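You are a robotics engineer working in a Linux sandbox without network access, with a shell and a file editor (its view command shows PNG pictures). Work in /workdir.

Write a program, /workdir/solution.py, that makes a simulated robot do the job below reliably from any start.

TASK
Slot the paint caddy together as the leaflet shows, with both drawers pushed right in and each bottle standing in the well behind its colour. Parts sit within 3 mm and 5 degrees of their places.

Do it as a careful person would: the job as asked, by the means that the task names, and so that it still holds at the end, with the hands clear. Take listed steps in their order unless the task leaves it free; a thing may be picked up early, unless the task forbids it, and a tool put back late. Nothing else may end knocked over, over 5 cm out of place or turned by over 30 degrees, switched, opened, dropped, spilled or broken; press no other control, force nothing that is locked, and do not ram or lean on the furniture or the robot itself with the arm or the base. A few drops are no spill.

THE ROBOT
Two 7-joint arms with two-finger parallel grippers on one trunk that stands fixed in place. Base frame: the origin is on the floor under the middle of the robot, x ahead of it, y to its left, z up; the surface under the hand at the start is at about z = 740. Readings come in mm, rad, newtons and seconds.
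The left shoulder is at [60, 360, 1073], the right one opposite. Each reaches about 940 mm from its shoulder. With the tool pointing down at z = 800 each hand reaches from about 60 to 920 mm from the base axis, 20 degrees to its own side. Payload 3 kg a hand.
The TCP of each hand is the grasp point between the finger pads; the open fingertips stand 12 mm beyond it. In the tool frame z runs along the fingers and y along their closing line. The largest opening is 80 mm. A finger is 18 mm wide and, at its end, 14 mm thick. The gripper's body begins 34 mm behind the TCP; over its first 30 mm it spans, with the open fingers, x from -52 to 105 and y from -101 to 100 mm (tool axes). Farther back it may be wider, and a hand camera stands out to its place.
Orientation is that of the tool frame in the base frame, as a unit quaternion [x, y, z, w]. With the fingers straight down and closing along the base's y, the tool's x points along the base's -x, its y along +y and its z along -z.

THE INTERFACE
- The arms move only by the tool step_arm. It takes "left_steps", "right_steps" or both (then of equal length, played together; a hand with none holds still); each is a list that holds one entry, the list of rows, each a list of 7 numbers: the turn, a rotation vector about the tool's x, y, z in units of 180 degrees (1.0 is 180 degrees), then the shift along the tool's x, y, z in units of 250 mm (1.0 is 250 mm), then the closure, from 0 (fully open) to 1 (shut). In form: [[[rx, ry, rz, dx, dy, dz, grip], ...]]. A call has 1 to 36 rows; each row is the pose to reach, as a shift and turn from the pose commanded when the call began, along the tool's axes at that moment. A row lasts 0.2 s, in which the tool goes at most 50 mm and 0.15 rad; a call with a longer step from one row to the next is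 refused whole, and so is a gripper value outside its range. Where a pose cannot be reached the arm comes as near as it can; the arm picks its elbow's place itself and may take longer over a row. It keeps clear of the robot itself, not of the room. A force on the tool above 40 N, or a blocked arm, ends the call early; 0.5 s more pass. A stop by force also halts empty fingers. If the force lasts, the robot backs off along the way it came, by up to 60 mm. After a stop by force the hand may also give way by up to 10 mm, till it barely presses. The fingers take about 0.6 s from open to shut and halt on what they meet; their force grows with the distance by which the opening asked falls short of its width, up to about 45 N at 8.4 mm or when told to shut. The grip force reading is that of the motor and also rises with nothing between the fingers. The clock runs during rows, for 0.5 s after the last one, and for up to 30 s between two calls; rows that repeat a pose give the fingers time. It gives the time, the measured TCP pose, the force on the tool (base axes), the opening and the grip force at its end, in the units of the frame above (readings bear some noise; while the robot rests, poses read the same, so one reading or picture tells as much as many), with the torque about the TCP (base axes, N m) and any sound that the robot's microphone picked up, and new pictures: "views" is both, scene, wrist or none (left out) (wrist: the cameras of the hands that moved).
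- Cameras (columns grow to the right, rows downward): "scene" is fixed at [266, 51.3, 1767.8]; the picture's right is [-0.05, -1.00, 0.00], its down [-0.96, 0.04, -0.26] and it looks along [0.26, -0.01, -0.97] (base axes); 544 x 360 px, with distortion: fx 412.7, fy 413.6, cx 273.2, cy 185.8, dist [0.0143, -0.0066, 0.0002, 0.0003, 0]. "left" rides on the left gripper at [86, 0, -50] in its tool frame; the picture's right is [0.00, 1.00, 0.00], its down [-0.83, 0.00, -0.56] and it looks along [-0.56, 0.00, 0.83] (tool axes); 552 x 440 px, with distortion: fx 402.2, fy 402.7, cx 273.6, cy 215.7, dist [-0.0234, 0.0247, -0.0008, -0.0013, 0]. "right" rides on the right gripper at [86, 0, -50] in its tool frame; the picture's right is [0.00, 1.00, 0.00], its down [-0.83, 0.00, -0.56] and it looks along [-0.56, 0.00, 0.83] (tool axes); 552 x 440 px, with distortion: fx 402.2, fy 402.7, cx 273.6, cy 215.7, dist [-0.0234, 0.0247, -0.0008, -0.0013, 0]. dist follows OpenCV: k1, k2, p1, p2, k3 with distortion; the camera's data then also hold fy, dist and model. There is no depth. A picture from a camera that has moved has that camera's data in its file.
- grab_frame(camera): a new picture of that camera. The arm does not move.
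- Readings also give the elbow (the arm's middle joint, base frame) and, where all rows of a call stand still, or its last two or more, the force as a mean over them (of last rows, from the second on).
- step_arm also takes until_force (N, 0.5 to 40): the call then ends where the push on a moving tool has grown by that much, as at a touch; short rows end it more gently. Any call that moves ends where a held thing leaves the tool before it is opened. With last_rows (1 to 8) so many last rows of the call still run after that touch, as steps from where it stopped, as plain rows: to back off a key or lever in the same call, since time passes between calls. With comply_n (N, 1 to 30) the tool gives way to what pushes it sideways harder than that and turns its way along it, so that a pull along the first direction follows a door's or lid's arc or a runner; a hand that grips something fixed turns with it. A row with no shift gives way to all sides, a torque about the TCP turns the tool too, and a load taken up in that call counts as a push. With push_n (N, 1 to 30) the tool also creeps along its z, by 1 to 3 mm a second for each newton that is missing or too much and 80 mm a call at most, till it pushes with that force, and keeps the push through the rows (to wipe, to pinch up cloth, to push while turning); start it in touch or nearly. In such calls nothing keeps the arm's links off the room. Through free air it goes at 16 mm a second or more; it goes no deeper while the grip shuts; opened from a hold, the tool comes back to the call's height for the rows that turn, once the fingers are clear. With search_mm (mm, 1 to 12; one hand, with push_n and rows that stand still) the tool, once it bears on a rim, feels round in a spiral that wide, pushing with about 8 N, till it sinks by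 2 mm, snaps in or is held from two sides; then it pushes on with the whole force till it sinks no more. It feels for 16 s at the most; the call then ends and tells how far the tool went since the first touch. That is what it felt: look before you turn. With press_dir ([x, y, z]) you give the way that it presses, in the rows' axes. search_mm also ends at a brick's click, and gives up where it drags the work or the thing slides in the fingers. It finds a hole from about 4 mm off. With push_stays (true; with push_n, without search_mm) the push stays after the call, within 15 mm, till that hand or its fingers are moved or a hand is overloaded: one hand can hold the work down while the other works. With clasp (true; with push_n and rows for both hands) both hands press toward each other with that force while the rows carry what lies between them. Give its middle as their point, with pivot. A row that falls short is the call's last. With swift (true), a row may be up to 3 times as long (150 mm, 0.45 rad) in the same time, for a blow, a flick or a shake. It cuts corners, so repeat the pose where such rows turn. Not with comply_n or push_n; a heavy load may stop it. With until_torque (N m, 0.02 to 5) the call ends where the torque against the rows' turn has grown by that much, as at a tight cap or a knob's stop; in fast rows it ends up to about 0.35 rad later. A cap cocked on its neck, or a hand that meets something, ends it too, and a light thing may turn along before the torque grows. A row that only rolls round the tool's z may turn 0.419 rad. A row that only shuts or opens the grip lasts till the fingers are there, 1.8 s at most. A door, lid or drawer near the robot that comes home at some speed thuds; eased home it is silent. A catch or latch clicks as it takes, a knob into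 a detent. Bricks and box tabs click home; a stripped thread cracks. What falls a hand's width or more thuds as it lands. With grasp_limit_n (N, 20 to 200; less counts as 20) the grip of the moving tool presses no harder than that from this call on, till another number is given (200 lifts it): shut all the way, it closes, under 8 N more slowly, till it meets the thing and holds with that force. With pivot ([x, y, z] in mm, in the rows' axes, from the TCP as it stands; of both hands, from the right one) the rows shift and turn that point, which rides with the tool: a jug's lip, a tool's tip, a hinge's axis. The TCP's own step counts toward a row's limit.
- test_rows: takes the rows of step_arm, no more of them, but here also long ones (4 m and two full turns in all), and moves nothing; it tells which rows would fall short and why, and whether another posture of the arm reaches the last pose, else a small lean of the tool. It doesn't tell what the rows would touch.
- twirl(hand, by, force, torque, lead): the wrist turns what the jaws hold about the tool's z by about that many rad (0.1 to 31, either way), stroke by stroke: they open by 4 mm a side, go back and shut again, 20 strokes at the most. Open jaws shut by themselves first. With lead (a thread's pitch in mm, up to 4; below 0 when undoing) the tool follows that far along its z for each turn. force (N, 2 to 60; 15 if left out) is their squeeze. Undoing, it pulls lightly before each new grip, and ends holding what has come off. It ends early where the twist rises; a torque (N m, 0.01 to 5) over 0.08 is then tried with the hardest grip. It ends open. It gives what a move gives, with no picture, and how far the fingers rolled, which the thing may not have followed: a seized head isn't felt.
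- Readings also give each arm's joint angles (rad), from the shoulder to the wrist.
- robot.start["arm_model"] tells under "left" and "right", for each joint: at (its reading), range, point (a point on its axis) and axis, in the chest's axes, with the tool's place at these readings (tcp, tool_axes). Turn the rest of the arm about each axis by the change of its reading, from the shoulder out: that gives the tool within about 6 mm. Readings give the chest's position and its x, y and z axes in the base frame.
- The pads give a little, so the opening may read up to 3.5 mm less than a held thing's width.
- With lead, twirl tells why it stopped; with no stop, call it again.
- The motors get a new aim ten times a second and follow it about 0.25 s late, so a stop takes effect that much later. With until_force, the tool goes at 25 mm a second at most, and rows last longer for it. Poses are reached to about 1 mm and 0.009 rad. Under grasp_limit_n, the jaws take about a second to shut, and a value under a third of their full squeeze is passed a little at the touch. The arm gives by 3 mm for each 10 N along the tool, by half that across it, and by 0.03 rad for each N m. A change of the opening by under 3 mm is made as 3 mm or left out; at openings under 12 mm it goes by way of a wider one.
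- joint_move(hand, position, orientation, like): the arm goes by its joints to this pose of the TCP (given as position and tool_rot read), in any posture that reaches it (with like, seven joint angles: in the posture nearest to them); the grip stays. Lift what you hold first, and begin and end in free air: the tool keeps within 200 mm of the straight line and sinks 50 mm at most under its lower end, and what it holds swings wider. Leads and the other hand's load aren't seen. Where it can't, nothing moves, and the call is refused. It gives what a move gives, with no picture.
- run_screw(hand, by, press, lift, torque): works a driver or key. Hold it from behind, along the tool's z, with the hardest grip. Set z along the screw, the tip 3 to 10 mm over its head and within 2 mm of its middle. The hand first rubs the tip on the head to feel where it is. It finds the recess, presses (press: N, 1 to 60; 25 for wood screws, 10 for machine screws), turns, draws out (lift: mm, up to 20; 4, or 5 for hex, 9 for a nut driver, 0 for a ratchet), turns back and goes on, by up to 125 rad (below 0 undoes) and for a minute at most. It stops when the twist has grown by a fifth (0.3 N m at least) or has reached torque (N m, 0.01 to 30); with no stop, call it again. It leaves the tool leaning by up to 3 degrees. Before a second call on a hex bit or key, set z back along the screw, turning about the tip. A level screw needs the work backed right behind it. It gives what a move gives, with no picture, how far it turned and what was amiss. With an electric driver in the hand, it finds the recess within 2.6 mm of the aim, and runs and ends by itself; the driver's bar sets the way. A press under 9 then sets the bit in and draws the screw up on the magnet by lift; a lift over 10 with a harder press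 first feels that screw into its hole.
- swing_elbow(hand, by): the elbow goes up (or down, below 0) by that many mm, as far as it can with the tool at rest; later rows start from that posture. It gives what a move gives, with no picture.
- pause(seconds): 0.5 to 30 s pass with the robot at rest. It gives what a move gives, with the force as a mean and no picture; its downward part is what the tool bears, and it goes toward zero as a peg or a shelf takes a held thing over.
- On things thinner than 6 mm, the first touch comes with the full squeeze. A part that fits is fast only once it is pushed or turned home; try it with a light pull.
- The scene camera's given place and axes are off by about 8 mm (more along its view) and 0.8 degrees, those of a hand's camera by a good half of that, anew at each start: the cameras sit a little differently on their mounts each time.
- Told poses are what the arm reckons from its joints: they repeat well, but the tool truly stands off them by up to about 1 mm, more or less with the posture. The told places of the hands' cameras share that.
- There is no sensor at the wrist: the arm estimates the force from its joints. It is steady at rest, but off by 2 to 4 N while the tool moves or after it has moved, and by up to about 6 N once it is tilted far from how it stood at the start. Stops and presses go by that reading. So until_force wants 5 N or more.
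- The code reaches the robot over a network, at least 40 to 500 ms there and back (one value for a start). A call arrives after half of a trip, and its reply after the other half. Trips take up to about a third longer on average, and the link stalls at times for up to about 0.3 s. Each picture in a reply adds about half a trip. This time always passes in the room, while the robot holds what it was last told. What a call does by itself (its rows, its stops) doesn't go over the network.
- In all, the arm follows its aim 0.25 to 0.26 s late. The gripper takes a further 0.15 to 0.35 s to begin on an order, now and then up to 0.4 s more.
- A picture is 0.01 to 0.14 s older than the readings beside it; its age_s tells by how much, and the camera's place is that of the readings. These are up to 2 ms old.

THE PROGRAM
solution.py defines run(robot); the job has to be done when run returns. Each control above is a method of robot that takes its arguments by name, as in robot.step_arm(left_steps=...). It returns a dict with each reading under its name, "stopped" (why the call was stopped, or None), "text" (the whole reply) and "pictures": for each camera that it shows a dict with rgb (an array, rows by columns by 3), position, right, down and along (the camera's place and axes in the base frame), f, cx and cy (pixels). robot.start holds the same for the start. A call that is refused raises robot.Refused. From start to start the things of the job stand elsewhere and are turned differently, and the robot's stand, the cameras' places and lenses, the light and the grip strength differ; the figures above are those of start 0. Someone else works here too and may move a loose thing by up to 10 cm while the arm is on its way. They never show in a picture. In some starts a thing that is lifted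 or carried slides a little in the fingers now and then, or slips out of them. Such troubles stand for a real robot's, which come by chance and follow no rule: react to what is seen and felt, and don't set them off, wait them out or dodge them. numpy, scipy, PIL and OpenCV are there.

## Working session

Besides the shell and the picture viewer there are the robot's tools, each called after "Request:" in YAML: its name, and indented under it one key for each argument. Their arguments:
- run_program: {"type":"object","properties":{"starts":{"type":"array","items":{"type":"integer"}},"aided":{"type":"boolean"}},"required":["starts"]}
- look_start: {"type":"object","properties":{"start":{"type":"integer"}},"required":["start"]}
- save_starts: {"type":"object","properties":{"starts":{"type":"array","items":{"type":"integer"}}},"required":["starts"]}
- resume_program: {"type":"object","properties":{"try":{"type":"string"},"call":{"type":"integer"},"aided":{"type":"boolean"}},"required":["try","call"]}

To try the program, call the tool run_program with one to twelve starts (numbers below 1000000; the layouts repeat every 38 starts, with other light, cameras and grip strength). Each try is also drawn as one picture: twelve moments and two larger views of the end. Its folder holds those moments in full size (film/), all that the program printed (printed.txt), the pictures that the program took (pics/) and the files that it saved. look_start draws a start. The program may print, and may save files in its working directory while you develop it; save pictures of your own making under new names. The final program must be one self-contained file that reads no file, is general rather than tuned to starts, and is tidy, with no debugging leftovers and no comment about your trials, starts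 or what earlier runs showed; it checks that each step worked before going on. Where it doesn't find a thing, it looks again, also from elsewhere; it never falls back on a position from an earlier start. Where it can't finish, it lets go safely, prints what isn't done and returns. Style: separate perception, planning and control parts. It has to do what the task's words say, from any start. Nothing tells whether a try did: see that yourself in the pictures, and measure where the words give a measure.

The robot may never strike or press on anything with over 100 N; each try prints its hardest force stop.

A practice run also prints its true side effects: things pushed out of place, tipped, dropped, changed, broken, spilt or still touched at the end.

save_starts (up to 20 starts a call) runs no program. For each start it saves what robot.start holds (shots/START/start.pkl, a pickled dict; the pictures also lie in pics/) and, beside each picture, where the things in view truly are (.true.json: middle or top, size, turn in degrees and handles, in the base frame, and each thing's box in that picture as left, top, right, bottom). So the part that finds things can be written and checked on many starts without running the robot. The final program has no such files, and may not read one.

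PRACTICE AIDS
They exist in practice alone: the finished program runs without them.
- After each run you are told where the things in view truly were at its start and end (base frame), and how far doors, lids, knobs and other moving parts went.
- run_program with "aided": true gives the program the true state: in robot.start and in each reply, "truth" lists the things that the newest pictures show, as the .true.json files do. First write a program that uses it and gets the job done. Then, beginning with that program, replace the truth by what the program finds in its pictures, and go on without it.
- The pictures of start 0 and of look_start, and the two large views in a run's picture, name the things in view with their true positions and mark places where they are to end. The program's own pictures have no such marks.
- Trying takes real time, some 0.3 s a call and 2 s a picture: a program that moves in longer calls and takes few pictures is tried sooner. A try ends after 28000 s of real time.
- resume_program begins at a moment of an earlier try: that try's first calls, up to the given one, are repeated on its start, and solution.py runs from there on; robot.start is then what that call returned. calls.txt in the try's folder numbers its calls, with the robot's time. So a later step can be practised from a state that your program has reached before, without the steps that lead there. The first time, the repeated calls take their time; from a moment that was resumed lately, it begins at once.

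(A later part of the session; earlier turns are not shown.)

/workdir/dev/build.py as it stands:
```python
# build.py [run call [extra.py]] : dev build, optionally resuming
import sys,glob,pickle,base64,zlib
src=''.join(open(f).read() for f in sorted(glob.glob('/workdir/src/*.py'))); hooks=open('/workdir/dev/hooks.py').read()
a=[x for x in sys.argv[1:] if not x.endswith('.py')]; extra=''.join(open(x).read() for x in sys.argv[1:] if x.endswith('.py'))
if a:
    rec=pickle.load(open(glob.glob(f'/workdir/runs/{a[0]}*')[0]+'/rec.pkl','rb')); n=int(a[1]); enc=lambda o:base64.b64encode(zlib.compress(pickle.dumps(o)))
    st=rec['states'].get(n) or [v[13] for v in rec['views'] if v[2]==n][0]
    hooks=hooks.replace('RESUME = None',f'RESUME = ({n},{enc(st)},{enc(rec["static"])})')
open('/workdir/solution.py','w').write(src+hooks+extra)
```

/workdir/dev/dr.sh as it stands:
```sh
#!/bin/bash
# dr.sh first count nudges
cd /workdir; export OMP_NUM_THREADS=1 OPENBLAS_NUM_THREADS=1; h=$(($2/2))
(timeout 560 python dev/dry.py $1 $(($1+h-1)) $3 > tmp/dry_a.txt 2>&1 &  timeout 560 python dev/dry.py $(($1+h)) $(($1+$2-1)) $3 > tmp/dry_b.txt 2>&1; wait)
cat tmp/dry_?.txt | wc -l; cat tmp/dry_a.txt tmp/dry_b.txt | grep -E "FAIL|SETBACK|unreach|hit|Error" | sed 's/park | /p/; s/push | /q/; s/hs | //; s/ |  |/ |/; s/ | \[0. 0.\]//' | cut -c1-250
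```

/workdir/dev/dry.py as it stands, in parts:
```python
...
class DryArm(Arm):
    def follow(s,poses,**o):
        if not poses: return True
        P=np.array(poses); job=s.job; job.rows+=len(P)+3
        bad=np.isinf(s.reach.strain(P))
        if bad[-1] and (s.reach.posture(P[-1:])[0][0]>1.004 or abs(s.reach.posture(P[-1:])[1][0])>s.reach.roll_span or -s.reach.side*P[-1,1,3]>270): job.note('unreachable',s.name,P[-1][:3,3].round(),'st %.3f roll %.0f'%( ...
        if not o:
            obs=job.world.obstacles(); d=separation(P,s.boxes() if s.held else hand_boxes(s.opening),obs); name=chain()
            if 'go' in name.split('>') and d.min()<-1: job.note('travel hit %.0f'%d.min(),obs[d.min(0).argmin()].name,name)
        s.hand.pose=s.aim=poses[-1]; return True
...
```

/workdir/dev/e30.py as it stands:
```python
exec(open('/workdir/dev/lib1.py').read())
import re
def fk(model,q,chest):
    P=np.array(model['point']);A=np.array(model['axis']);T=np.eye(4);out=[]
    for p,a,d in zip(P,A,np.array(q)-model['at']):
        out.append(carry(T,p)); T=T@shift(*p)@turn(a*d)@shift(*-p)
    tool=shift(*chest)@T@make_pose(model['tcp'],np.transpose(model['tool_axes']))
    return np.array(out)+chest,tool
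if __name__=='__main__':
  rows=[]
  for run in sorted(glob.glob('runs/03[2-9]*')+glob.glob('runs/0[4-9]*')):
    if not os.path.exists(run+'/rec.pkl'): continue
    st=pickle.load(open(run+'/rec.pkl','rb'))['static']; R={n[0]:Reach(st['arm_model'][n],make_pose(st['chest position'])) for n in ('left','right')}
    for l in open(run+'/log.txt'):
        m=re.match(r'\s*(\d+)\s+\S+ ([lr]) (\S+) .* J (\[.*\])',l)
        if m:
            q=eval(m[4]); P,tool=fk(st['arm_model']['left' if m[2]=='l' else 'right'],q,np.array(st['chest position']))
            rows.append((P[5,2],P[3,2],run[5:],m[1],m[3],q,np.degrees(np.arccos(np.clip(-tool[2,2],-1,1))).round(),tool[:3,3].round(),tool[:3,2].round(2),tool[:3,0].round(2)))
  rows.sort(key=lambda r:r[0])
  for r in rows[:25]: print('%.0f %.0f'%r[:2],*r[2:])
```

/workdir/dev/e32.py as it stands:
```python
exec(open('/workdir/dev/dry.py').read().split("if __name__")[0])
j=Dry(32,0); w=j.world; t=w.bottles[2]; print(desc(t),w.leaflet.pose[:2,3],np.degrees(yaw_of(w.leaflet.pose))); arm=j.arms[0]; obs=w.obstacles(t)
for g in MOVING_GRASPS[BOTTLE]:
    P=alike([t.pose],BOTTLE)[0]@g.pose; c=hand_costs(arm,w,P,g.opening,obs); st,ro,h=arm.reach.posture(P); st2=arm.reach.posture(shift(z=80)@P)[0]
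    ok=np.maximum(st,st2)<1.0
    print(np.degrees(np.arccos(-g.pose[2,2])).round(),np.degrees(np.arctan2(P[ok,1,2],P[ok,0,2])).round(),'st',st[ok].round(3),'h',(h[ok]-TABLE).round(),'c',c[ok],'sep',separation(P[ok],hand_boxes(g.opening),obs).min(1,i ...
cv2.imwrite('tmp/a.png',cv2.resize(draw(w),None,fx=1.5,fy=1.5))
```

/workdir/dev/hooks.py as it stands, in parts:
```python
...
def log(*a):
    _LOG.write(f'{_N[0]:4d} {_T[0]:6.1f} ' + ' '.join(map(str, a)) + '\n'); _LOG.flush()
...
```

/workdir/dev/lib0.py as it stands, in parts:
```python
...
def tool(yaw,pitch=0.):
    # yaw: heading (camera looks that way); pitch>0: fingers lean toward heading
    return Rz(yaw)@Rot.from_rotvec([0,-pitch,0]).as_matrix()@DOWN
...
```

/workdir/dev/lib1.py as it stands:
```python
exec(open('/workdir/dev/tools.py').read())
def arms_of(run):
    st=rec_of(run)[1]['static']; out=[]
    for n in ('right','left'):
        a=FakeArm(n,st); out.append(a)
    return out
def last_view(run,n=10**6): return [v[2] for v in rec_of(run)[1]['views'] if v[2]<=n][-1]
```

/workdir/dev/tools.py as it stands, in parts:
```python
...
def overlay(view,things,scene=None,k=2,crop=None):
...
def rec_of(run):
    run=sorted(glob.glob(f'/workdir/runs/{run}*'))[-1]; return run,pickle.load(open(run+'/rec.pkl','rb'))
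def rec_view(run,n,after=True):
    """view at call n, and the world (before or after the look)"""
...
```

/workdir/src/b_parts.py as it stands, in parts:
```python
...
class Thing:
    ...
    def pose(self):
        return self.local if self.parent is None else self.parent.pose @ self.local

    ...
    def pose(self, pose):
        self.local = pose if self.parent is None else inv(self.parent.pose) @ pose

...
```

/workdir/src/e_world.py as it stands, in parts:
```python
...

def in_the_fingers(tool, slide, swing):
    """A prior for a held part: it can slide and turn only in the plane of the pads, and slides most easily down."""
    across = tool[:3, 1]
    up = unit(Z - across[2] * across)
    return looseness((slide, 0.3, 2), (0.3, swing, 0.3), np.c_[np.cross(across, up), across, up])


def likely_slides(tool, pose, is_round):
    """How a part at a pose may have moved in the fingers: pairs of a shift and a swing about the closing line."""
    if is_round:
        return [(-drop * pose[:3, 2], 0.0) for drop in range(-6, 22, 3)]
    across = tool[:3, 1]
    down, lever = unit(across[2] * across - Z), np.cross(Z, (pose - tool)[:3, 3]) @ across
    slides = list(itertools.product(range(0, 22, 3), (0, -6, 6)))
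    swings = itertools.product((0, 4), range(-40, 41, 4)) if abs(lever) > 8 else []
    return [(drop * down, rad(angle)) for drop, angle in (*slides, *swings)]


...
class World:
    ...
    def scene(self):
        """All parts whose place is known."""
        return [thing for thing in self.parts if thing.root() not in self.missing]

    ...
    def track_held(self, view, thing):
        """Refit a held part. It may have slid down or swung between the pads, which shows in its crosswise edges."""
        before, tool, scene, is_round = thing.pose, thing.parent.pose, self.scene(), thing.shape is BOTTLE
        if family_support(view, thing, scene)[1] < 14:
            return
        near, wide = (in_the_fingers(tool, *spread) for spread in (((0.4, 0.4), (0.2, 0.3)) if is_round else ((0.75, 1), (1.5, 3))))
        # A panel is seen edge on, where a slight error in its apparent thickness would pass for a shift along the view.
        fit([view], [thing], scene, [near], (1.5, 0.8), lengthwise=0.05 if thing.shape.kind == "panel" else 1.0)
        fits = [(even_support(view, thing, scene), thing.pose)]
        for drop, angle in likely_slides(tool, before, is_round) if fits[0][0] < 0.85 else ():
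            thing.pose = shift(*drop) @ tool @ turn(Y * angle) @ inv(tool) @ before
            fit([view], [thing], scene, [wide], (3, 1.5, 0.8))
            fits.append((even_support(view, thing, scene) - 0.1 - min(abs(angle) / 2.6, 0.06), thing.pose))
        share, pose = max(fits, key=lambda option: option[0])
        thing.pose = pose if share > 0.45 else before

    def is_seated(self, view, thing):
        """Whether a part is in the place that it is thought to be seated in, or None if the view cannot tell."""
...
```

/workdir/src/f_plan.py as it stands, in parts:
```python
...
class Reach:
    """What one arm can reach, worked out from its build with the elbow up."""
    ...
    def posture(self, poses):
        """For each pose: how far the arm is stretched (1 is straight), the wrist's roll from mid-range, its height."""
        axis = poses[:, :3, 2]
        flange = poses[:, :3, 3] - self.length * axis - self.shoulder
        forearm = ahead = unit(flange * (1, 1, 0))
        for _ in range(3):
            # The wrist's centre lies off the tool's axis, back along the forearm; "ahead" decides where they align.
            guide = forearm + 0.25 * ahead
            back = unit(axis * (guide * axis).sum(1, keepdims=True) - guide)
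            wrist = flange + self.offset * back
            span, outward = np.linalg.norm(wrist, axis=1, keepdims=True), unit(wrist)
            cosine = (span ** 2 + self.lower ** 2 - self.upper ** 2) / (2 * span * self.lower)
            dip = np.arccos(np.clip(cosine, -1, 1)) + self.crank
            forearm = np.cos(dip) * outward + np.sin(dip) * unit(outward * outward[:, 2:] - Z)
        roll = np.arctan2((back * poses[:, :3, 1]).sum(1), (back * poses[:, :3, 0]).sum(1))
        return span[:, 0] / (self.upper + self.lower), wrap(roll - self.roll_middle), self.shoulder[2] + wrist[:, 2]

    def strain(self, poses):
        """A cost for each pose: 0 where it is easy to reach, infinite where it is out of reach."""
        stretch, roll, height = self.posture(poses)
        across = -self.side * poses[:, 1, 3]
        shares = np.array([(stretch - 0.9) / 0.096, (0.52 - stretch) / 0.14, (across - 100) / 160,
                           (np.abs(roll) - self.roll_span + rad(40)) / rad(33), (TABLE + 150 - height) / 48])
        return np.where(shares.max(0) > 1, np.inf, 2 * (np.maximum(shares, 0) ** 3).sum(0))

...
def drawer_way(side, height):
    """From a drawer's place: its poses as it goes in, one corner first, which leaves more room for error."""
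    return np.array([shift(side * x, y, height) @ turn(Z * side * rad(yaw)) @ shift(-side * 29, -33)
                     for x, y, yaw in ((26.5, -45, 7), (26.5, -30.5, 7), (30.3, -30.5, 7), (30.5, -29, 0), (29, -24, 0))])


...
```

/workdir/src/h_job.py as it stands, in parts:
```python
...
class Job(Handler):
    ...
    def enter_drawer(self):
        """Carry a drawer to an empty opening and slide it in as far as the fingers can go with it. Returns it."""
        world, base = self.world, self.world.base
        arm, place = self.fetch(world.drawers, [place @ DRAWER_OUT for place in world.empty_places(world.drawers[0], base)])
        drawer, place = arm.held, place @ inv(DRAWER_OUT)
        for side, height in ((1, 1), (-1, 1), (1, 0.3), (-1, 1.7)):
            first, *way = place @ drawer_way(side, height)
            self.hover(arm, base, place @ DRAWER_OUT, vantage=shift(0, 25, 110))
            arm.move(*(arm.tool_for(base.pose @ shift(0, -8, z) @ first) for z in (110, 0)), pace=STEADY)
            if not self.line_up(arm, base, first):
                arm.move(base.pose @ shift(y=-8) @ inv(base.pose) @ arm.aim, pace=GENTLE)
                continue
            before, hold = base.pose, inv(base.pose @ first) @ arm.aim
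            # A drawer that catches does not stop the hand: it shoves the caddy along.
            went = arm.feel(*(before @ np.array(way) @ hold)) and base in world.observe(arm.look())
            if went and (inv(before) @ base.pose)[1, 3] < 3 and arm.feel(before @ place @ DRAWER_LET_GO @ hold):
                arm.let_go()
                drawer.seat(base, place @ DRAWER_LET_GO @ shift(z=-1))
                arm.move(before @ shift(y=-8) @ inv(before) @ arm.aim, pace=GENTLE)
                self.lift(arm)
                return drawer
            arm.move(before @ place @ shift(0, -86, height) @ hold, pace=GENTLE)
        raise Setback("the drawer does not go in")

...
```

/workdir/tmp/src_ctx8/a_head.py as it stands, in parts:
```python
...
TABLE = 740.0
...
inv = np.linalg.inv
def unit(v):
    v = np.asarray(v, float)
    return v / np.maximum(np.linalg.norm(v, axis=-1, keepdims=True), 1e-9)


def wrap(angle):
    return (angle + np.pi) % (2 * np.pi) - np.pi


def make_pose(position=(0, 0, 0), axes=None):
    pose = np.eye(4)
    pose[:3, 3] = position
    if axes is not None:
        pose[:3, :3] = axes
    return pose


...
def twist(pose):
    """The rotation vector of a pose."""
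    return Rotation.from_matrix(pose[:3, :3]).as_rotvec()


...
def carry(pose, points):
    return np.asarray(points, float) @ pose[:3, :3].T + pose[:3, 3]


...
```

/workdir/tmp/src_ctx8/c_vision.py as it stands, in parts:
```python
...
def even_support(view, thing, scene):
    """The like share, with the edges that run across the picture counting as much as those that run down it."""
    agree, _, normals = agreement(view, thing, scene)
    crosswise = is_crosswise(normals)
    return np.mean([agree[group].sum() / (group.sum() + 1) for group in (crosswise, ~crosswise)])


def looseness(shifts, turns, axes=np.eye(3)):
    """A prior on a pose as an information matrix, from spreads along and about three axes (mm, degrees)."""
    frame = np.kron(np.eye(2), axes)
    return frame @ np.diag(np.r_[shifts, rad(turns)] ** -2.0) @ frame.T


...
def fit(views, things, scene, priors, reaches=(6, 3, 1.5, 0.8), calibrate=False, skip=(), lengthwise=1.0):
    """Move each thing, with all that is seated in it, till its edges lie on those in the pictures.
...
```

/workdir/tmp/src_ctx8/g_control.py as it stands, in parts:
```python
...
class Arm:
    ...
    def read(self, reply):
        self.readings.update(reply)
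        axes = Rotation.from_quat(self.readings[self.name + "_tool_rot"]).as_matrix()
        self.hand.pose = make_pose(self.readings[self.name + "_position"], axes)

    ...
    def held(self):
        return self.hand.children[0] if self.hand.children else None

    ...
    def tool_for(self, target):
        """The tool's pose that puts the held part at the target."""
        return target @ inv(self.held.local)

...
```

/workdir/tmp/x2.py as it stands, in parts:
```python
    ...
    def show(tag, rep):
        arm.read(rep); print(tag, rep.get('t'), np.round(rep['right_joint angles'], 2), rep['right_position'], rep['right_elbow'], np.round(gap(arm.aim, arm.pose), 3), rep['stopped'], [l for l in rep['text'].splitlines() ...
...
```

View /workdir/tmp/a.png

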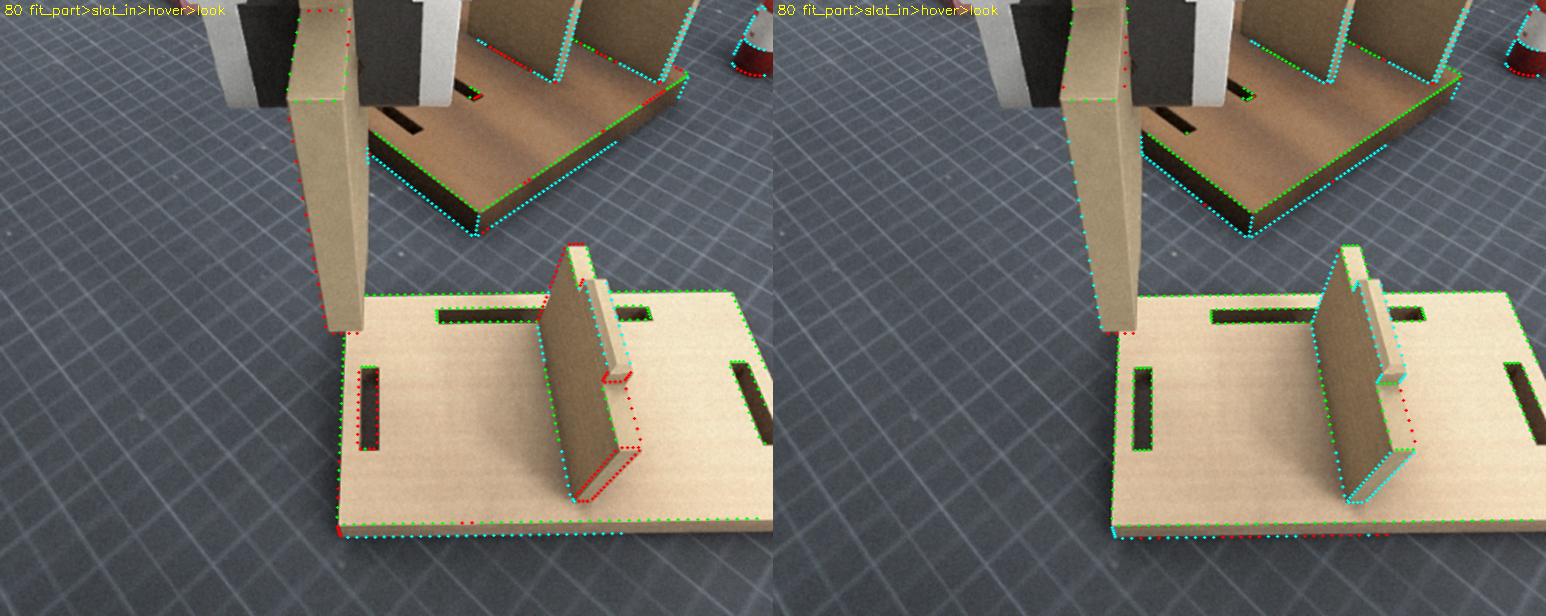

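```bash
cd /workdir; cat > dev/e37.py <<'E'
# replay the held-panel tracking over recorded looks and compare with the truth
exec(open('/workdir/dev/lib1.py').read())
E=[]
for path in sorted(sum((glob.glob(f'/workdir/runs/{p}*') for p in sys.argv[1:]),[])):
    run=os.path.basename(path)
    if not os.path.exists(path+'/rec.pkl'): continue
    rec=rec_of(run)[1]; truth=dict(rec['truth']); local=None
    for r in rec['views']:
        st=r[13]; held=[k for k,(p,_,_) in enumerate(st['parts'][:12]) if p is not None and p>=12]
        if not held or held[0]<8 or r[12] is None or r[2] not in truth or not('slot_in' in r[1] or 'hover' in r[1]): local=None; continue
        try: v,w=rec_view(run,r[2],after=False)
        except Exception: continue
        t=w.parts[held[0]]; t.parent.pose=v.tool; first=local is None or 'regrip' in open(path+'/log.txt').read().split('\n%4d '%(r[2]-2))[-1][:200]
        if not first: t.local=local
        w.track_held(v,t); local=t.local
        T=[x for x in truth[r[2]] if t.name.split()[0] in x['name']]
        if not T: continue
        c=t.pose[:3,3]; T=min(T,key=lambda x:np.linalg.norm(np.array(x['centre'])-c)); e=(c-T['centre'])@v.tool[:3,:3]; tilt=np.degrees(np.arccos(abs(t.pose[2,2]))); tt=min(T['tilt'],180-T['tilt'])
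        E.append(np.r_[e,tilt-tt])
        if (np.abs(e).max()>2.4 or abs(tilt-tt)>2) and first: print(run,r[2],t.name,e.round(1),'tilt %.1f %.1f'%(tilt,tt))
    rec_of.cache_clear()
E=np.array(E); print(len(E),'mean',E.mean(0),'std',E.std(0),'over2.4',(np.abs(E[:,:3]).max(1)>2.4).sum())
E
export OMP_NUM_THREADS=1; (python dev/e37.py 026 027 028 029 032 034 035 > tmp/old.txt 2>&1 &) ; sleep 5; python - <<'E'
p='src/e_world.py'; s=open(p).read()
s=s.replace('''def in_the_fingers(tool, slide, swing):''','''def in_the_fingers(tool, slide, swing, drop=2.0):''').replace("looseness((slide, 0.3, 2), (0.3, swing, 0.3)","looseness((slide, 0.3, drop), (0.3, swing, 0.3)")
old=s[s.index("        near, wide = (in_the_fingers(tool, *spread)"):s.index("        fits = [(even_support(view, thing, scene), thing.pose)]")]
new='''        near, wide = (in_the_fingers(tool, *spread) for spread in (((0.4, 0.4), (0.2, 0.3)) if is_round else ((0.75, 1), (1.5, 3))))

        def refit(prior, reaches):
            # A panel is seen edge on, where a slight error in its apparent thickness would pass for a shift along the view.
            # So its lengthwise edges are only let tell where it is between the pads.
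            edge_on = thing.shape.kind == "panel"
            fit([view], [thing], scene, [prior], reaches, lengthwise=0.0 if edge_on else 1.0)
            if edge_on:
                fit([view], [thing], scene, [in_the_fingers(tool, 0.005, 0.005, 0.005)], (1.5, 0.8))

        refit(near, (1.5, 0.8))
'''
s=s.replace(old,new).replace("            fit([view], [thing], scene, [wide], (3, 1.5, 0.8))\n","            refit(wide, (3, 1.5, 0.8))\n")
open(p,'w').write(s)
E
python dev/e37.py 026 027 028 029 032 034 035 > tmp/new.txt 2>&1; sleep 5; cat tmp/old.txt; echo; cat tmp/new.txt
```

```text
035_start19 80 short panel [ 2.5 -0.3 -3.6] tilt 2.3 0.0
415 mean [-0.07  0.05 -0.14  0.01] std [0.96 0.49 1.19 1.38] over2.4 24

028_start29 108 back panel [-1.8  0.5 -2. ] tilt 21.1 24.0
029_start37 214 short panel [ 1.1 -0.4 11.2] tilt 0.8 0.0
415 mean [-0.27  0.12  0.16  0.1 ] std [0.67 0.48 0.87 0.52] over2.4 2
```

```bash
cd /workdir; awk '$1>=200 && $1<=222' runs/029_start37/log.txt | grep "LOOK\|PICK\|SETB" | sed -E 's/fit_part>|attempt>| cpu0\.[0-9]|panel //g; s/ +/ /g' | cut -c1-200; cat > dev/e38.py <<'E'
exec(open('/workdir/dev/lib1.py').read())
run,n=sys.argv[1],int(sys.argv[2]); v,w=rec_view(run,n,after=False); t=[x for x in w.parts if x.parent and x.parent.shape is None][0]; t.parent.pose=v.tool
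ims=[overlay(v,[t],w.scene())]; l0=t.local; es=even_support
def even_support(view,thing,scene):
    s=es(view,thing,scene); print((thing.local-l0)[:3,3].round(1),np.degrees(twist(thing.local@inv(l0))).round(1),'%.2f'%s,end=' | '); return s
w.track_held(v,t); ims.append(overlay(v,[t],w.scene())); show([i[:600,300:800] for i in ims])
print([x for x in dict(rec_of(run)[1]['truth'])[n] if 'short' in x['name'] and x['centre'][2]>790][0]['centre'],carry(v.tool,l0[:3,3]))
E
python dev/e38.py 029_start37 214
```

```text
 205 394.6 l LOOK take_stock>park>pick>hand_over HELD short d=[ 6.47 -0.1 2.83] r=[-0.07 27.76 -0.13] sup=[ 0.87 38. ] 
 214 418.4 l LOOK park>put_down>slot_in>hover holder:1.9/0.2 base:1.5/0.1 green bottle:0.4/0.0 HELD short d=[-0.75 -0.17 -3.64] r=[-0.07 0.29 -0.02] sup=[ 0.95 66. ] 
 214 418.4 SETBACK park>put_down>slot_in>hover the way to the place of the short is not free
 216 424.5 l LOOK review>recover>put_away>set_down holder:0.7/0.2 green bottle:0.4/0.0 HELD short d=[ 0.33 0.12 -1.03] r=[-0.03 -0.7 -0.01] sup=[ 0.95 66. ] 
 221 432.6 l LOOK review>recover>put_away>set_down holder:1.8/0.1 green bottle:0.4/0.0 missing ['short panel']
[-0.  -0.2 -0. ] [ 0.   0.  -0.1] 0.46 | [-0.  -0.2 -0. ] [ 0.   0.  -0.1] 0.46 | [-1.4 -0.2  0.1] [-0.2 -6.2  0.1] 0.43 | [ 1.4 -0.2 -0.2] [ 0.1  6.3 -0.1] 0.61 | [-0.1 -0.1  2.8] [-0.1  0.2 -0. ] 0.39 | [-1.5 -0.   2.9] [ 0.1 -6.  -0.2] 0.40 | [ 1.  -0.1  1.8] [-0.   8.2 -0.1] 0.60 | [ 0.9 -0.1  7.4] [-0.2 -0.9  0.1] 0.59 | [-1.4 -0.   6.1] [ 0.  -6.3 -0.2] 0.50 | [ 1.5 -0.2  6. ] [0.  6.  0.1] 0.45 | [ 0.  -0.1  8.9] [-0.2  0.4  0.1] 0.59 | [-2.  -0.1  7.7] [-0.2 -4.4  0.1] 0.50 | [ 2.1 -0.1  9.9] [-0.2  5.3  0.1] 0.59 | [-0.8 -0.1 10.3] [ 0.1  1.9 -0.2] 0.59 | [-1.2 -0.1 12.2] [-0.1 -5.8  0. ] 0.43 | [ 1.3 -0.1 11.4] [-0.2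  6.9  0.1] 0.56 | [-0.2 -0.1 14.8] [ 0.1 -0.1 -0.2] 0.37 | [-2.2 -0.  14.2] [-0.1 -6.4 -0.1] 0.46 | [ 1.4 -0.1 14.9] [-0.2  6.   0.1] 0.30 | [-0.  -0.1 18. ] [ 0.1  0.  -0.1] 0.30 | [-1.3 -0.1 18.1] [ 0.  -5.9 -0.1] 0.35 | [ 1.8 -0.  19.1] [-0.1  7.1 -0. ] 0.27 | [ 0.3 -0.1 22.2] [ 0.   1.  -0.1] 0.25 | [-2.3 -0.1 20.2] [ 0.  -6.5 -0.1] 0.36 | [ 1.3 -0.  20.5] [-0.1  5.6 -0. ] 0.29 | [496.0, 95.0, 879.0] [495.64  95.11 875.2 ]
```

View /workdir/tmp/a.png

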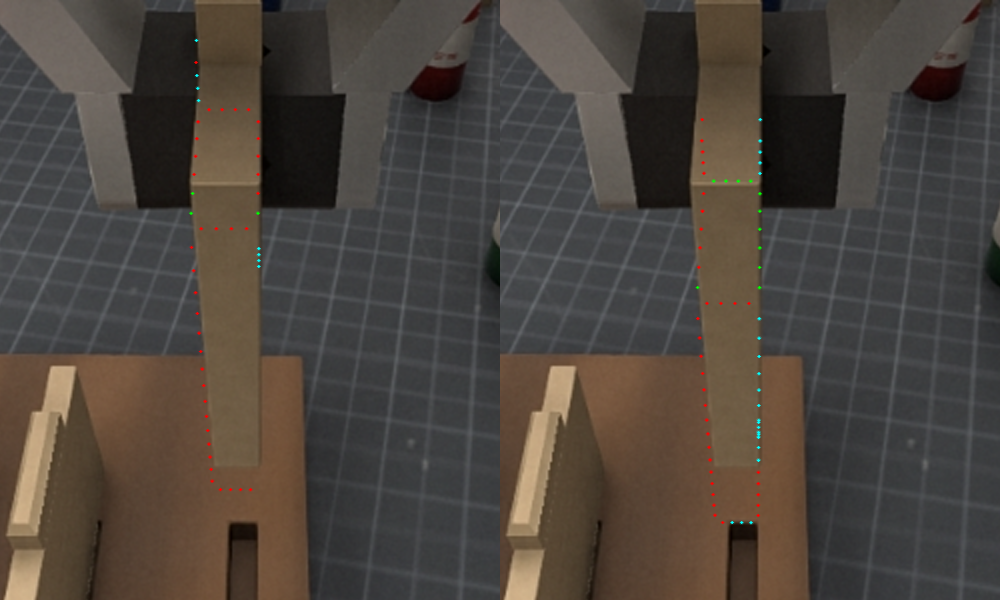

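```bash
cd /workdir; sed -i 's/slides = list(itertools.product(range(0, 22, 3), (0, -6, 6)))/slides = list(itertools.product(range(-6, 22, 3), (0, -6, 6)))/' src/e_world.py; export OMP_NUM_THREADS=1; python dev/e37.py 026 027 028 029 032 034 035;  awk '$1>=244 && $1<=275' runs/035_start32/log.txt | grep -v "=====" | sed -E 's/fit_part>|attempt>| cpu0\.[0-9]|panel //g; s/stopped in row ([0-9]+).*J /STOP\1 /; s/ +/ /g; s/ F \[[^]]*\]//' | cut -c1-170
```

```text
028_start29 108 back panel [-1.8  0.5 -2. ] tilt 21.1 24.0
029_start37 280 short panel [ 1.1 -0.6 -2.2] tilt 2.2 0.0
032_start4 112 back panel [ 0.3 -0.  -2.5] tilt 1.4 0.0
415 mean [-0.17  0.1  -0.04  0.05] std [0.76 0.5  0.82 0.65] over2.4 3
 244 445.1 r LOOK fit_drawer>view_front>view_point holder:0.4/0.2 base:3.1/1.5 red bottle:0.1/0.0 
 244 445.1 FRONT -37.25
 244 445.1 PICK blue bottle 5.2 r w24 lean 60>60 tcp [ 0. 0. 49.]
 245 447.6 r park>pick>grip>set_opening 2 [583.0, -60.3, 922.1] w 39.9 J [0.6, 0.3, -0.1, 2.1, -0.0, 0.7, 0.3]
 246 454.9 r grip>travel>go>move 33 [937.1, -318.2, 879.7] w 39.9 J [-0.1, 1.1, 0.2, 1.0, 1.3, 0.5, 1.3]
 247 454.9 r LOOK park>pick>grip>expect blue bottle:1.7/0.1 
 248 456.4 r park>pick>grip>move 2 [937.8, -319.8, 865.3] w 39.9 J [-0.1, 1.2, 0.2, 1.0, 1.3, 0.5, 1.3]
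 249 461.1 r park>pick>grip>feel 20 [937.4, -319.4, 789.3] w 39.9 J [-0.1, 1.4, 0.2, 0.8, 1.3, 0.5, 1.3]
 250 461.1 r LOOK fetch>park>pick>grip blue bottle:0.8/0.0 
 251 463.0 r pick>grip>close_on>set_opening 2 [937.5, -319.5, 789.6] w 23.4 J [-0.1, 1.4, 0.2, 0.8, 1.3, 0.5, 1.3]
 252 464.3 r fetch>park>pick>move 3 [937.1, -319.4, 801.4] w 23.4 J [-0.1, 1.3, 0.2, 0.8, 1.3, 0.5, 1.3]
 253 466.4 r park>pick>lift>move 6 [937.5, -319.7, 905.7] w 23.4 J [-0.1, 1.1, 0.1, 1.0, 1.3, 0.5, 1.4]
 254 474.3 r set_down>travel>go>move 36 [872.0, -334.3, 1020.9] w 23.4 J [-0.2, 0.7, 0.4, 1.6, 0.9, -0.0, -1.0]
 255 482.3 r set_down>travel>go>move 36 [799.5, -349.9, 974.9] w 23.4 J [0.6, 0.7, -0.6, 2.0, 0.0, -0.4, -2.7]
 256 483.8 r set_down>travel>go>move 4 [800.1, -349.8, 905.4] w 23.4 J [0.5, 0.9, -0.6, 1.9, 0.1, -0.5, -2.7]
 257 483.8 r LOOK fetch>park>put_down>set_down HELD blue bottle d=[ 0.08 0.08 -0.14] r=[0.04 0.16 0.06] sup=[ 0.88 25. ] 
 258 486.0 r park>put_down>set_down>move 12 [800.9, -350.0, 865.6] w 23.4 J [0.6, 1.0, -0.7, 1.9, -0.0, -0.6, -2.5]
 258 486.0 TEXT right hand out of reach, approached as far as the arm can: row 5 (row 5: joint 6 at its end (1 is at the shoulder); short by 6.0 mm and 0.0 rad) [0.588, 0
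 259 487.0 r put_down>set_down>move>raise_elbow swing_elbow [800.8, -350.0, 865.8] w 23.4 J [0.6, 1.0, -0.7, 1.9, -0.0, -0.6, -2.5]
 259 487.0 TEXT right hand out of reach, approached as far as the arm can: row 1 [0.588, 0.995, -0.672, 1.894, -0.021, -0.571, -2.482]
 260 488.1 r park>put_down>set_down>move 8 [801.4, -348.3, 855.7] w 23.4 J [0.6, 1.0, -0.7, 1.9, 0.0, -0.6, -2.5]
 260 488.1 TEXT right hand out of reach, approached as far as the arm can: row 2 (row 2: joint 6 at its end (1 is at the shoulder); short by 8.0 mm and 0.0 rad) [0.595, 1
 261 489.2 r put_down>set_down>move>raise_elbow swing_elbow [801.6, -349.1, 855.5] w 23.4 J [0.6, 1.0, -0.6, 1.9, 0.0, -0.6, -2.5]
 261 489.2 TEXT right hand out of reach, approached as far as the arm can: row 1 [0.567, 1.007, -0.628, 1.878, 0.042, -0.571, -2.546]
 261 489.2 SETBACK park>put_down>set_down>move the right hand did not get where it was sent
 262 490.8 r review>recover>lift>move 4 [800.7, -349.2, 906.0] w 23.4 J [0.6, 0.9, -0.7, 1.9, -0.0, -0.5, -2.6]
 263 492.5 r set_down>travel>go>raise_elbow swing_elbow [800.9, -349.2, 906.1] w 23.4 J [0.3, 0.8, -0.2, 1.9, 0.4, -0.6, -3.2]
 263 492.5 TEXT right hand out of reach, approached as far as the arm can: row 1 [0.258, 0.782, -0.161, 1.901, 0.419, -0.56, -3.234]
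 264 494.6 r set_down>travel>go>move 7 [799.6, -375.0, 905.6] w 23.4 J [0.7, 0.9, -0.6, 1.8, 0.8, -0.4, -3.1]
 265 494.6 r LOOK recover>put_away>put_down>set_down HELD blue bottle d=[ 0.05 -0.05 0.07] r=[-0.02 0.04 -0.04] sup=[ 0.88 25. ] 
 266 498.2 r put_away>put_down>set_down>move 12 [800.5, -375.5, 804.1] w 23.4 J [0.6, 1.2, -0.5, 1.7, 0.8, -0.5, -3.0]
 267 500.5 r put_away>put_down>set_down>feel 6 [800.8, -375.4, 789.3] w 23.4 STOP6 [0.6, 1.2, -0.5, 1.7, 0.8, -0.5, -3.0]
 268 501.8 r put_down>set_down>let_go>set_opening 2 [800.2, -375.2, 789.2] w 36.4 J [0.6, 1.2, -0.5, 1.7, 0.8, -0.5, -3.0]
 269 503.5 r put_down>set_down>lift>move 5 [800.1, -375.8, 879.2] w 36.4 J [0.7, 1.0, -0.6, 1.8, 0.7, -0.4, -3.0]
 270 503.5 r LOOK recover>put_away>put_down>set_down missing ['blue bottle']
 271 505.4 r find_missing>look_round>view_point>set_opening 2 [800.1, -375.7, 879.1] w 80.1 J [0.7, 1.0, -0.6, 1.8, 0.7, -0.4, -3.0]
 272 506.9 r view_point>travel>go>raise_elbow swing_elbow [800.0, -375.8, 879.3] w 80.1 J [0.5, 1.0, -0.4, 1.8, 0.9, -0.5, -3.3]
 272 506.9 TEXT right hand out of reach, approached as far as the arm can: row 1 [0.524, 0.953, -0.417, 1.756, 0.92, -0.48, -3.311]
 273 513.6 r view_point>travel>go>move 30 [763.3, -374.9, 980.9] w 80.1 J [0.6, 1.1, -1.2, 1.0, 0.9, 1.7, -0.4]
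 274 513.6 r LOOK take_stock>find_missing>look_round>view_point blue bottle:FOUND[ 800. -375.] 
 275 516.2 r view_point>travel>go>raise_elbow swing_elbow [763.5, -375.0, 981.5] w 80.1 J [0.1, 0.8, -0.2, 1.1, 0.2, 1.5, -0.1]
 275 516.2 TEXT right hand out of reach, approached as far as the arm can: row 1 [0.12, 0.794, -0.232, 1.087, 0.152, 1.541, -0.068]
```

```bash
cd /workdir; python - <<'E'
p='src/f_plan.py'; s=open(p).read()
s=s.replace('''        """For each pose: how far the arm is stretched (1 is straight), the wrist's roll from mid-range, its height."""''','''        """For each pose: the arm's stretch (1 is straight), and the wrist's roll from mid-range, height and backward bend."""''')
s=s.replace('''        return span[:, 0] / (self.upper + self.lower), wrap(roll - self.roll_middle), self.shoulder[2] + wrist[:, 2]
''','''        bend = (axis * unit(ahead - forearm * (forearm * ahead).sum(1, keepdims=True))).sum(1)
        return span[:, 0] / (self.upper + self.lower), wrap(roll - self.roll_middle), self.shoulder[2] + wrist[:, 2], bend
''')
s=s.replace("stretch, roll, height = self.posture(poses)","stretch, roll, height, bend = self.posture(poses)")
s=s.replace("(TABLE + 150 - height) / 48])","(TABLE + 150 - height) / 48, (bend - 0.1) / 0.23])")
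open(p,'w').write(s)
E
cat > dev/e39.py <<'E'
exec(open('/workdir/dev/e30.py').read().split("if __name__")[0])
rows=[]
for run in sorted(glob.glob('runs/03[2-9]*')):
    if not os.path.exists(run+'/rec.pkl'): continue
    st=pickle.load(open(run+'/rec.pkl','rb'))['static']; R={n[0]:Reach(st['arm_model'][n],make_pose(st['chest position'])) for n in ('left','right')}
    for l in open(run+'/log.txt'):
        m=re.match(r'\s*(\d+)\s+\S+ ([lr]) (\S+) .* J (\[.*\])',l)
        if m:
            q=eval(m[4]); P,tool=fk(st['arm_model']['left' if m[2]=='l' else 'right'],q,np.array(st['chest position']))
            p=R[m[2]].posture(tool[None]); rows.append((p[3][0],q[5],q[4],q[2],p[2][0]-740,P[5,2]-740,run[5:],m[1],m[3][-22:]))
rows.sort(key=lambda r:-r[0])
for r in rows[:40:2]: print('bend %.2f J6 %.1f J5 %.1f J3 %.1f h %.0f true %.0f'%r[:6],*r[6:])
A=np.array([r[:2] for r in rows]); print(len(A),[(b,(A[:,0]>b).sum()) for b in (-.1,0,.1,.2,.3)])
E
python dev/e39.py
```

```text
bend 0.44 J6 0.4 J5 2.8 J3 0.4 h 222 true 233 035_start16 348 park>pick>grip>feel
bend 0.44 J6 0.4 J5 2.8 J3 0.4 h 222 true 233 035_start16 351 e_stock>park>pick>move
bend 0.40 J6 0.1 J5 -2.3 J3 0.2 h 163 true 218 035_start19 283 _drawer>push_home>move
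bend 0.39 J6 -0.4 J5 -0.2 J3 -0.2 h 170 true 171 035_start19 331 _drawer>push_home>move
bend 0.37 J6 -0.5 J5 0.2 J3 -0.8 h 195 true 97 033_start32 255 put_down>set_down>feel
bend 0.37 J6 0.3 J5 2.8 J3 0.4 h 297 true 319 035_start16 347 park>pick>grip>move
bend 0.35 J6 0.2 J5 2.8 J3 0.5 h 287 true 326 035_start16 345 grip>travel>go>move
bend 0.34 J6 -0.5 J5 0.8 J3 -0.5 h 193 true 71 035_start32 267 put_down>set_down>feel
bend 0.33 J6 0.2 J5 2.7 J3 0.5 h 323 true 368 035_start16 352 park>pick>lift>move
bend 0.33 J6 -0.6 J5 -0.0 J3 -0.7 h 286 true 175 035_start32 259 _down>move>raise_elbow
bend 0.32 J6 -0.6 J5 0.0 J3 -0.6 h 259 true 150 035_start32 261 _down>move>raise_elbow
bend 0.32 J6 0.3 J5 -2.1 J3 0.3 h 191 true 226 034_start7 241 _drawer>push_home>move
bend 0.31 J6 -0.6 J5 0.4 J3 -0.2 h 304 true 189 035_start32 263 >travel>go>raise_elbow
bend 0.30 J6 -0.5 J5 0.1 J3 -0.6 h 284 true 195 035_start32 256 et_down>travel>go>move
bend 0.29 J6 -0.3 J5 -0.2 J3 -0.1 h 179 true 180 035_start19 330 _drawer>push_home>feel
bend 0.28 J6 -0.5 J5 0.6 J3 -0.4 h 289 true 182 033_start32 260 >travel>go>raise_elbow
bend 0.28 J6 -0.4 J5 0.1 J3 -0.9 h 276 true 193 033_start32 257 own>set_down>lift>move
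bend 0.28 J6 -0.3 J5 -0.7 J3 -0.5 h 186 true 203 032_start32 233 _drawer>push_home>feel
bend 0.27 J6 0.1 J5 -2.1 J3 -0.2 h 199 true 241 034_start8 230 _drawer>push_home>move
bend 0.26 J6 -0.4 J5 0.1 J3 -0.9 h 316 true 232 033_start32 252 et_down>travel>go>move
5462 [(-0.1, np.int64(356)), (0, np.int64(195)), (0.1, np.int64(102)), (0.2, np.int64(60)), (0.3, np.int64(27))]
```

```bash
cd /workdir; python - <<'E'
p='src/f_plan.py'; s=open(p).read()
old=s[s.index("        bend = (axis * unit(ahead"):s.index("    def strain(self, poses):")]
new='''        lean = np.linalg.norm(axis[:, :2], axis=1)
        bend = lean * (axis * unit(ahead - forearm * (forearm * ahead).sum(1, keepdims=True))).sum(1)
        # A wrist that is bent backward may hang below the tool's axis.
        height = self.shoulder[2] + np.where(bend > 0.04, flange[:, 2] - self.offset * lean, wrist[:, 2])
        return span[:, 0] / (self.upper + self.lower), wrap(roll - self.roll_middle), height, bend

'''
s=s.replace(old,new).replace("(bend - 0.1) / 0.23])","(bend - 0.05) / 0.15])")
open(p,'w').write(s)
p='dev/dry.py'; s=open(p).read()
s=s.replace("or -s.reach.side*P[-1,1,3]>270)","or -s.reach.side*P[-1,1,3]>270 or s.reach.posture(P[-1:])[3][0]>.22)").replace("'st %.3f roll %.0f'%(","'bend %.2f st %.3f roll %.0f'%(s.reach.posture(P[-1:])[3][0],")
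open(p,'w').write(s)
E
python dev/e32.py 2>&1 | tail -3 | cut -c1-200; sed -i 's/st,ro,h=arm/st,ro,h,b=arm/; s/,.c.,c\[ok\],/,"b",b[ok],"c",c[ok],/' dev/e32.py;  python dev/e32.py | tail -6 | cut -c1-230; bash dev/dr.sh 0 152 0
```

```text
    P=alike([t.pose],BOTTLE)[0]@g.pose; c=hand_costs(arm,w,P,g.opening,obs); st,ro,h=arm.reach.posture(P); st2=arm.reach.posture(shift(z=80)@P)[0]
                                                                             ^^^^^^^
ValueError: too many values to unpack (expected 3)
52.0 [-28. -13.   2.  17.  32.  47. -43.] st [0.98 0.97 0.97 0.97 0.98 0.99 1.  ] h [163. 135. 107. 129. 161. 171. 171.] b [-0.12  0.02  0.08  0.03 -0.1  -0.27 -0.3 ] c [ inf  inf  inf  inf  inf 2.42  inf] sep [-69. -45. -27. -15.
60.0 [-28. -13.   2.  17.  32.  47. -43.] st [0.98 0.97 0.97 0.97 0.97 0.99 0.99] h [157.  76.  76.  76. 155. 160. 159.] b [-0.02  0.15  0.23  0.18  0.   -0.18 -0.21] c [ inf  inf  inf  inf 1.43 2.02  inf] sep [-66. -42. -23. -11.
52.0 [-23.  -8.   7.  22.  37. -38.] st [0.97 0.97 0.97 0.97 0.98 0.99] h [157. 107. 107. 144. 166. 170.] b [-0.07  0.06  0.08 -0.01 -0.15 -0.23] c [ inf  inf  inf  inf 2.03  inf] sep [-61. -37. -23. -11.   3. -82.]
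60.0 [-23.  -8.   7.  22.  37. -38.] st [0.97 0.97 0.97 0.97 0.98 0.99] h [151.  76.  76.  76. 159. 160.] b [ 0.03  0.2   0.22  0.11 -0.05 -0.13] c [ inf  inf  inf  inf 1.54  inf] sep [-58. -34. -19.  -7.   3. -82.]
52.0 [-18.  -3.  12.  27.  42. -33.] st [0.97 0.97 0.97 0.97 0.99 0.98] h [148. 107. 107. 154. 170. 168.] b [-0.03  0.08  0.07 -0.06 -0.21 -0.17] c [ inf  inf  inf  inf 2.09  inf] sep [-53. -30. -19.  -6.   4. -77.]
60.0 [-18.  -3.  12.  27.  42. -33.] st [0.97 0.97 0.97 0.97 0.98 0.98] h [ 76.  76.  76.  76. 160. 159.] b [ 0.09  0.22  0.21  0.05 -0.11 -0.07] c [ inf  inf  inf  inf 1.72  inf] sep [-50. -26. -16.  -2.   4. -74.]
152
10 | L10 | ok | p0 | q0 | 2s | unreachable right [ 621. -169.  794.] bend -0.04 st 0.651 roll 1 fit_drawer>enter_drawer>move | unreachable right [ 628. -165.  794.] bend -0.04 st 0.661 roll 1 fit_drawer>enter_drawer>line_up>move
48 | L10 | ok | p0 | q0 | 2s | unreachable right [ 621. -169.  794.] bend -0.04 st 0.651 roll 1 fit_drawer>enter_drawer>move | unreachable right [ 628. -165.  794.] bend -0.04 st 0.661 roll 1 fit_drawer>enter_drawer>line_up>move
86 | L10 | ok | p0 | q0 | 2s | unreachable right [ 621. -169.  794.] bend -0.04 st 0.651 roll 1 fit_drawer>enter_drawer>move | unreachable right [ 628. -165.  794.] bend -0.04 st 0.661 roll 1 fit_drawer>enter_drawer>line_up>move
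124 | L10 | ok | p0 | q0 | 2s | unreachable right [ 621. -169.  794.] bend -0.04 st 0.651 roll 1 fit_drawer>enter_drawer>move | unreachable right [ 628. -165.  794.] bend -0.04 st 0.661 roll 1 fit_drawer>enter_drawer>line_up>move
```

```bash
cd /workdir; python - <<'E'
p='src/h_job.py'; s=open(p).read()
s=s.replace('''        for side, height in ((1, 1), (-1, 1), (1, 0.3), (-1, 1.7)):
''','''        easier = min((1, -1), key=lambda side: arm.reach.strain(arm.tool_for(base.pose @ place @ drawer_way(side, 1))).max())
        for side, height in ((easier, 1), (-easier, 1), (easier, 0.3), (-easier, 1.7)):
''')
open(p,'w').write(s)
E
python dev/dry.py 10 10;  awk '$1>=200 && $1<=292' runs/035_start16/log.txt | grep -E "LOOK|SETB|PICK|SPACE|sound|thud" | sed -E 's/fit_part>|attempt>| cpu0\.[0-9]|panel //g; s/stopped in row ([0-9]+).*J /STOP\1 /; s/ +/ /g; s/ F \[[^]]*\]//; s/[a-z]+( bottle)?:[0-9.]+\/[0-9.]+ //g' | cut -c1-150 | head -50
```

```text
10 | L10 | ok |  | park | 0 | push | 0 | hs | [0. 0.] | 2s
 202 321.7 r LOOK enter_drawer>fetch>pick>grip 
 206 333.7 TEXT heard: thud | stopped in row 32 (right hand): the held thing left the tool; the commanded pose is now the measured one [0.311, 0.326, 
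 206 333.7 SETBACK hover>travel>go>move the drawer has slipped out of the fingers
 210 340.0 r LOOK take_stock>find_missing>look_round>view_point drawer:FOUND[ 690. -108.] missing ['blue bottle']
 212 343.5 r LOOK take_stock>find_missing>look_round>view_point missing ['blue bottle']
 214 348.8 r LOOK take_stock>find_missing>look_round>view_point missing ['blue bottle']
 214 348.8 SPACE blue bottle fallen [ 724.77 -149.37 751.73] tilt 91.0
 214 348.8 PICK drawer 1.3 r w58 lean 0>0 tcp [ 0. 0. 40.]
 217 358.7 r LOOK park>pick>grip>expect 
 220 363.9 r LOOK clear_way>park>pick>grip 
 225 374.7 r LOOK clear_way>park>put_down>set_down HELD drawer d=[-0.8 0.29 10.49] r=[ 0.02 -0.36 -0.09] sup=[ 1. 105.] 
 230 382.1 r LOOK clear_way>park>put_down>set_down drawer:FOUND[ 575. -300.] 
 230 382.1 PICK red bottle 1.2 r w24 lean 0>0 tcp [ 0. 0. 49.]
 233 388.1 r LOOK park>pick>grip>expect 
 236 392.6 r LOOK clear_way>park>pick>grip 
 241 399.2 r LOOK clear_way>park>put_down>set_down HELD red bottle d=[-0.03 0.28 0.22] r=[-0.06 -0.41 -0. ] sup=[ 0.97 66. ] 
 246 406.6 r LOOK clear_way>park>put_down>set_down red bottle:FOUND[ 775. -324.] 
 246 406.6 PICK blue bottle 4.8 r w24 lean 14>52 tcp [ 8. 0. 10.] l w24 lean 52>0 tcp [ 0. 0. 49.]
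 249 413.8 r LOOK park>pick>grip>expect 
 252 419.9 r LOOK take_stock>park>pick>grip 
 256 426.7 TEXT heard: thud | stopped in row 6 (right hand): the held thing left the tool; the commanded pose is now the measured one [0.229, 0.583, 0
 256 426.7 SETBACK hand_over>travel>go>move the blue bottle has slipped out of the fingers
 260 433.6 r LOOK take_stock>find_missing>look_round>view_point missing ['blue bottle']
 262 436.9 r LOOK take_stock>find_missing>look_round>view_point missing ['blue bottle']
 264 442.2 r LOOK take_stock>find_missing>look_round>view_point missing ['blue bottle']
 264 442.2 SPACE blue bottle MISSING [ 704.85 -132.18 883.25] tilt 97.0
 264 442.2 SPACE blue bottle MISSING [ 704.85 -132.18 883.25] tilt 97.0
 283 485.4 r LOOK take_stock>find_missing>look_round>view_point missing ['blue bottle']
 285 488.6 r LOOK take_stock>find_missing>look_round>view_point missing ['blue bottle']
 287 493.7 r LOOK take_stock>find_missing>look_round>view_point missing ['blue bottle']
 287 493.7 SPACE blue bottle fallen [ 722.72 -342.38 752.68] tilt 91.0
 287 493.7 PICK blue bottle 5.3 r w24 lean 5>52 tcp [ 6. 0. 18.] l w24 lean 52>15 tcp [ 0. 0. 51.]
 290 503.8 r LOOK park>pick>grip>expect 
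```

```bash
cd /workdir; python dev/build.py
```

```text
(no output)
```

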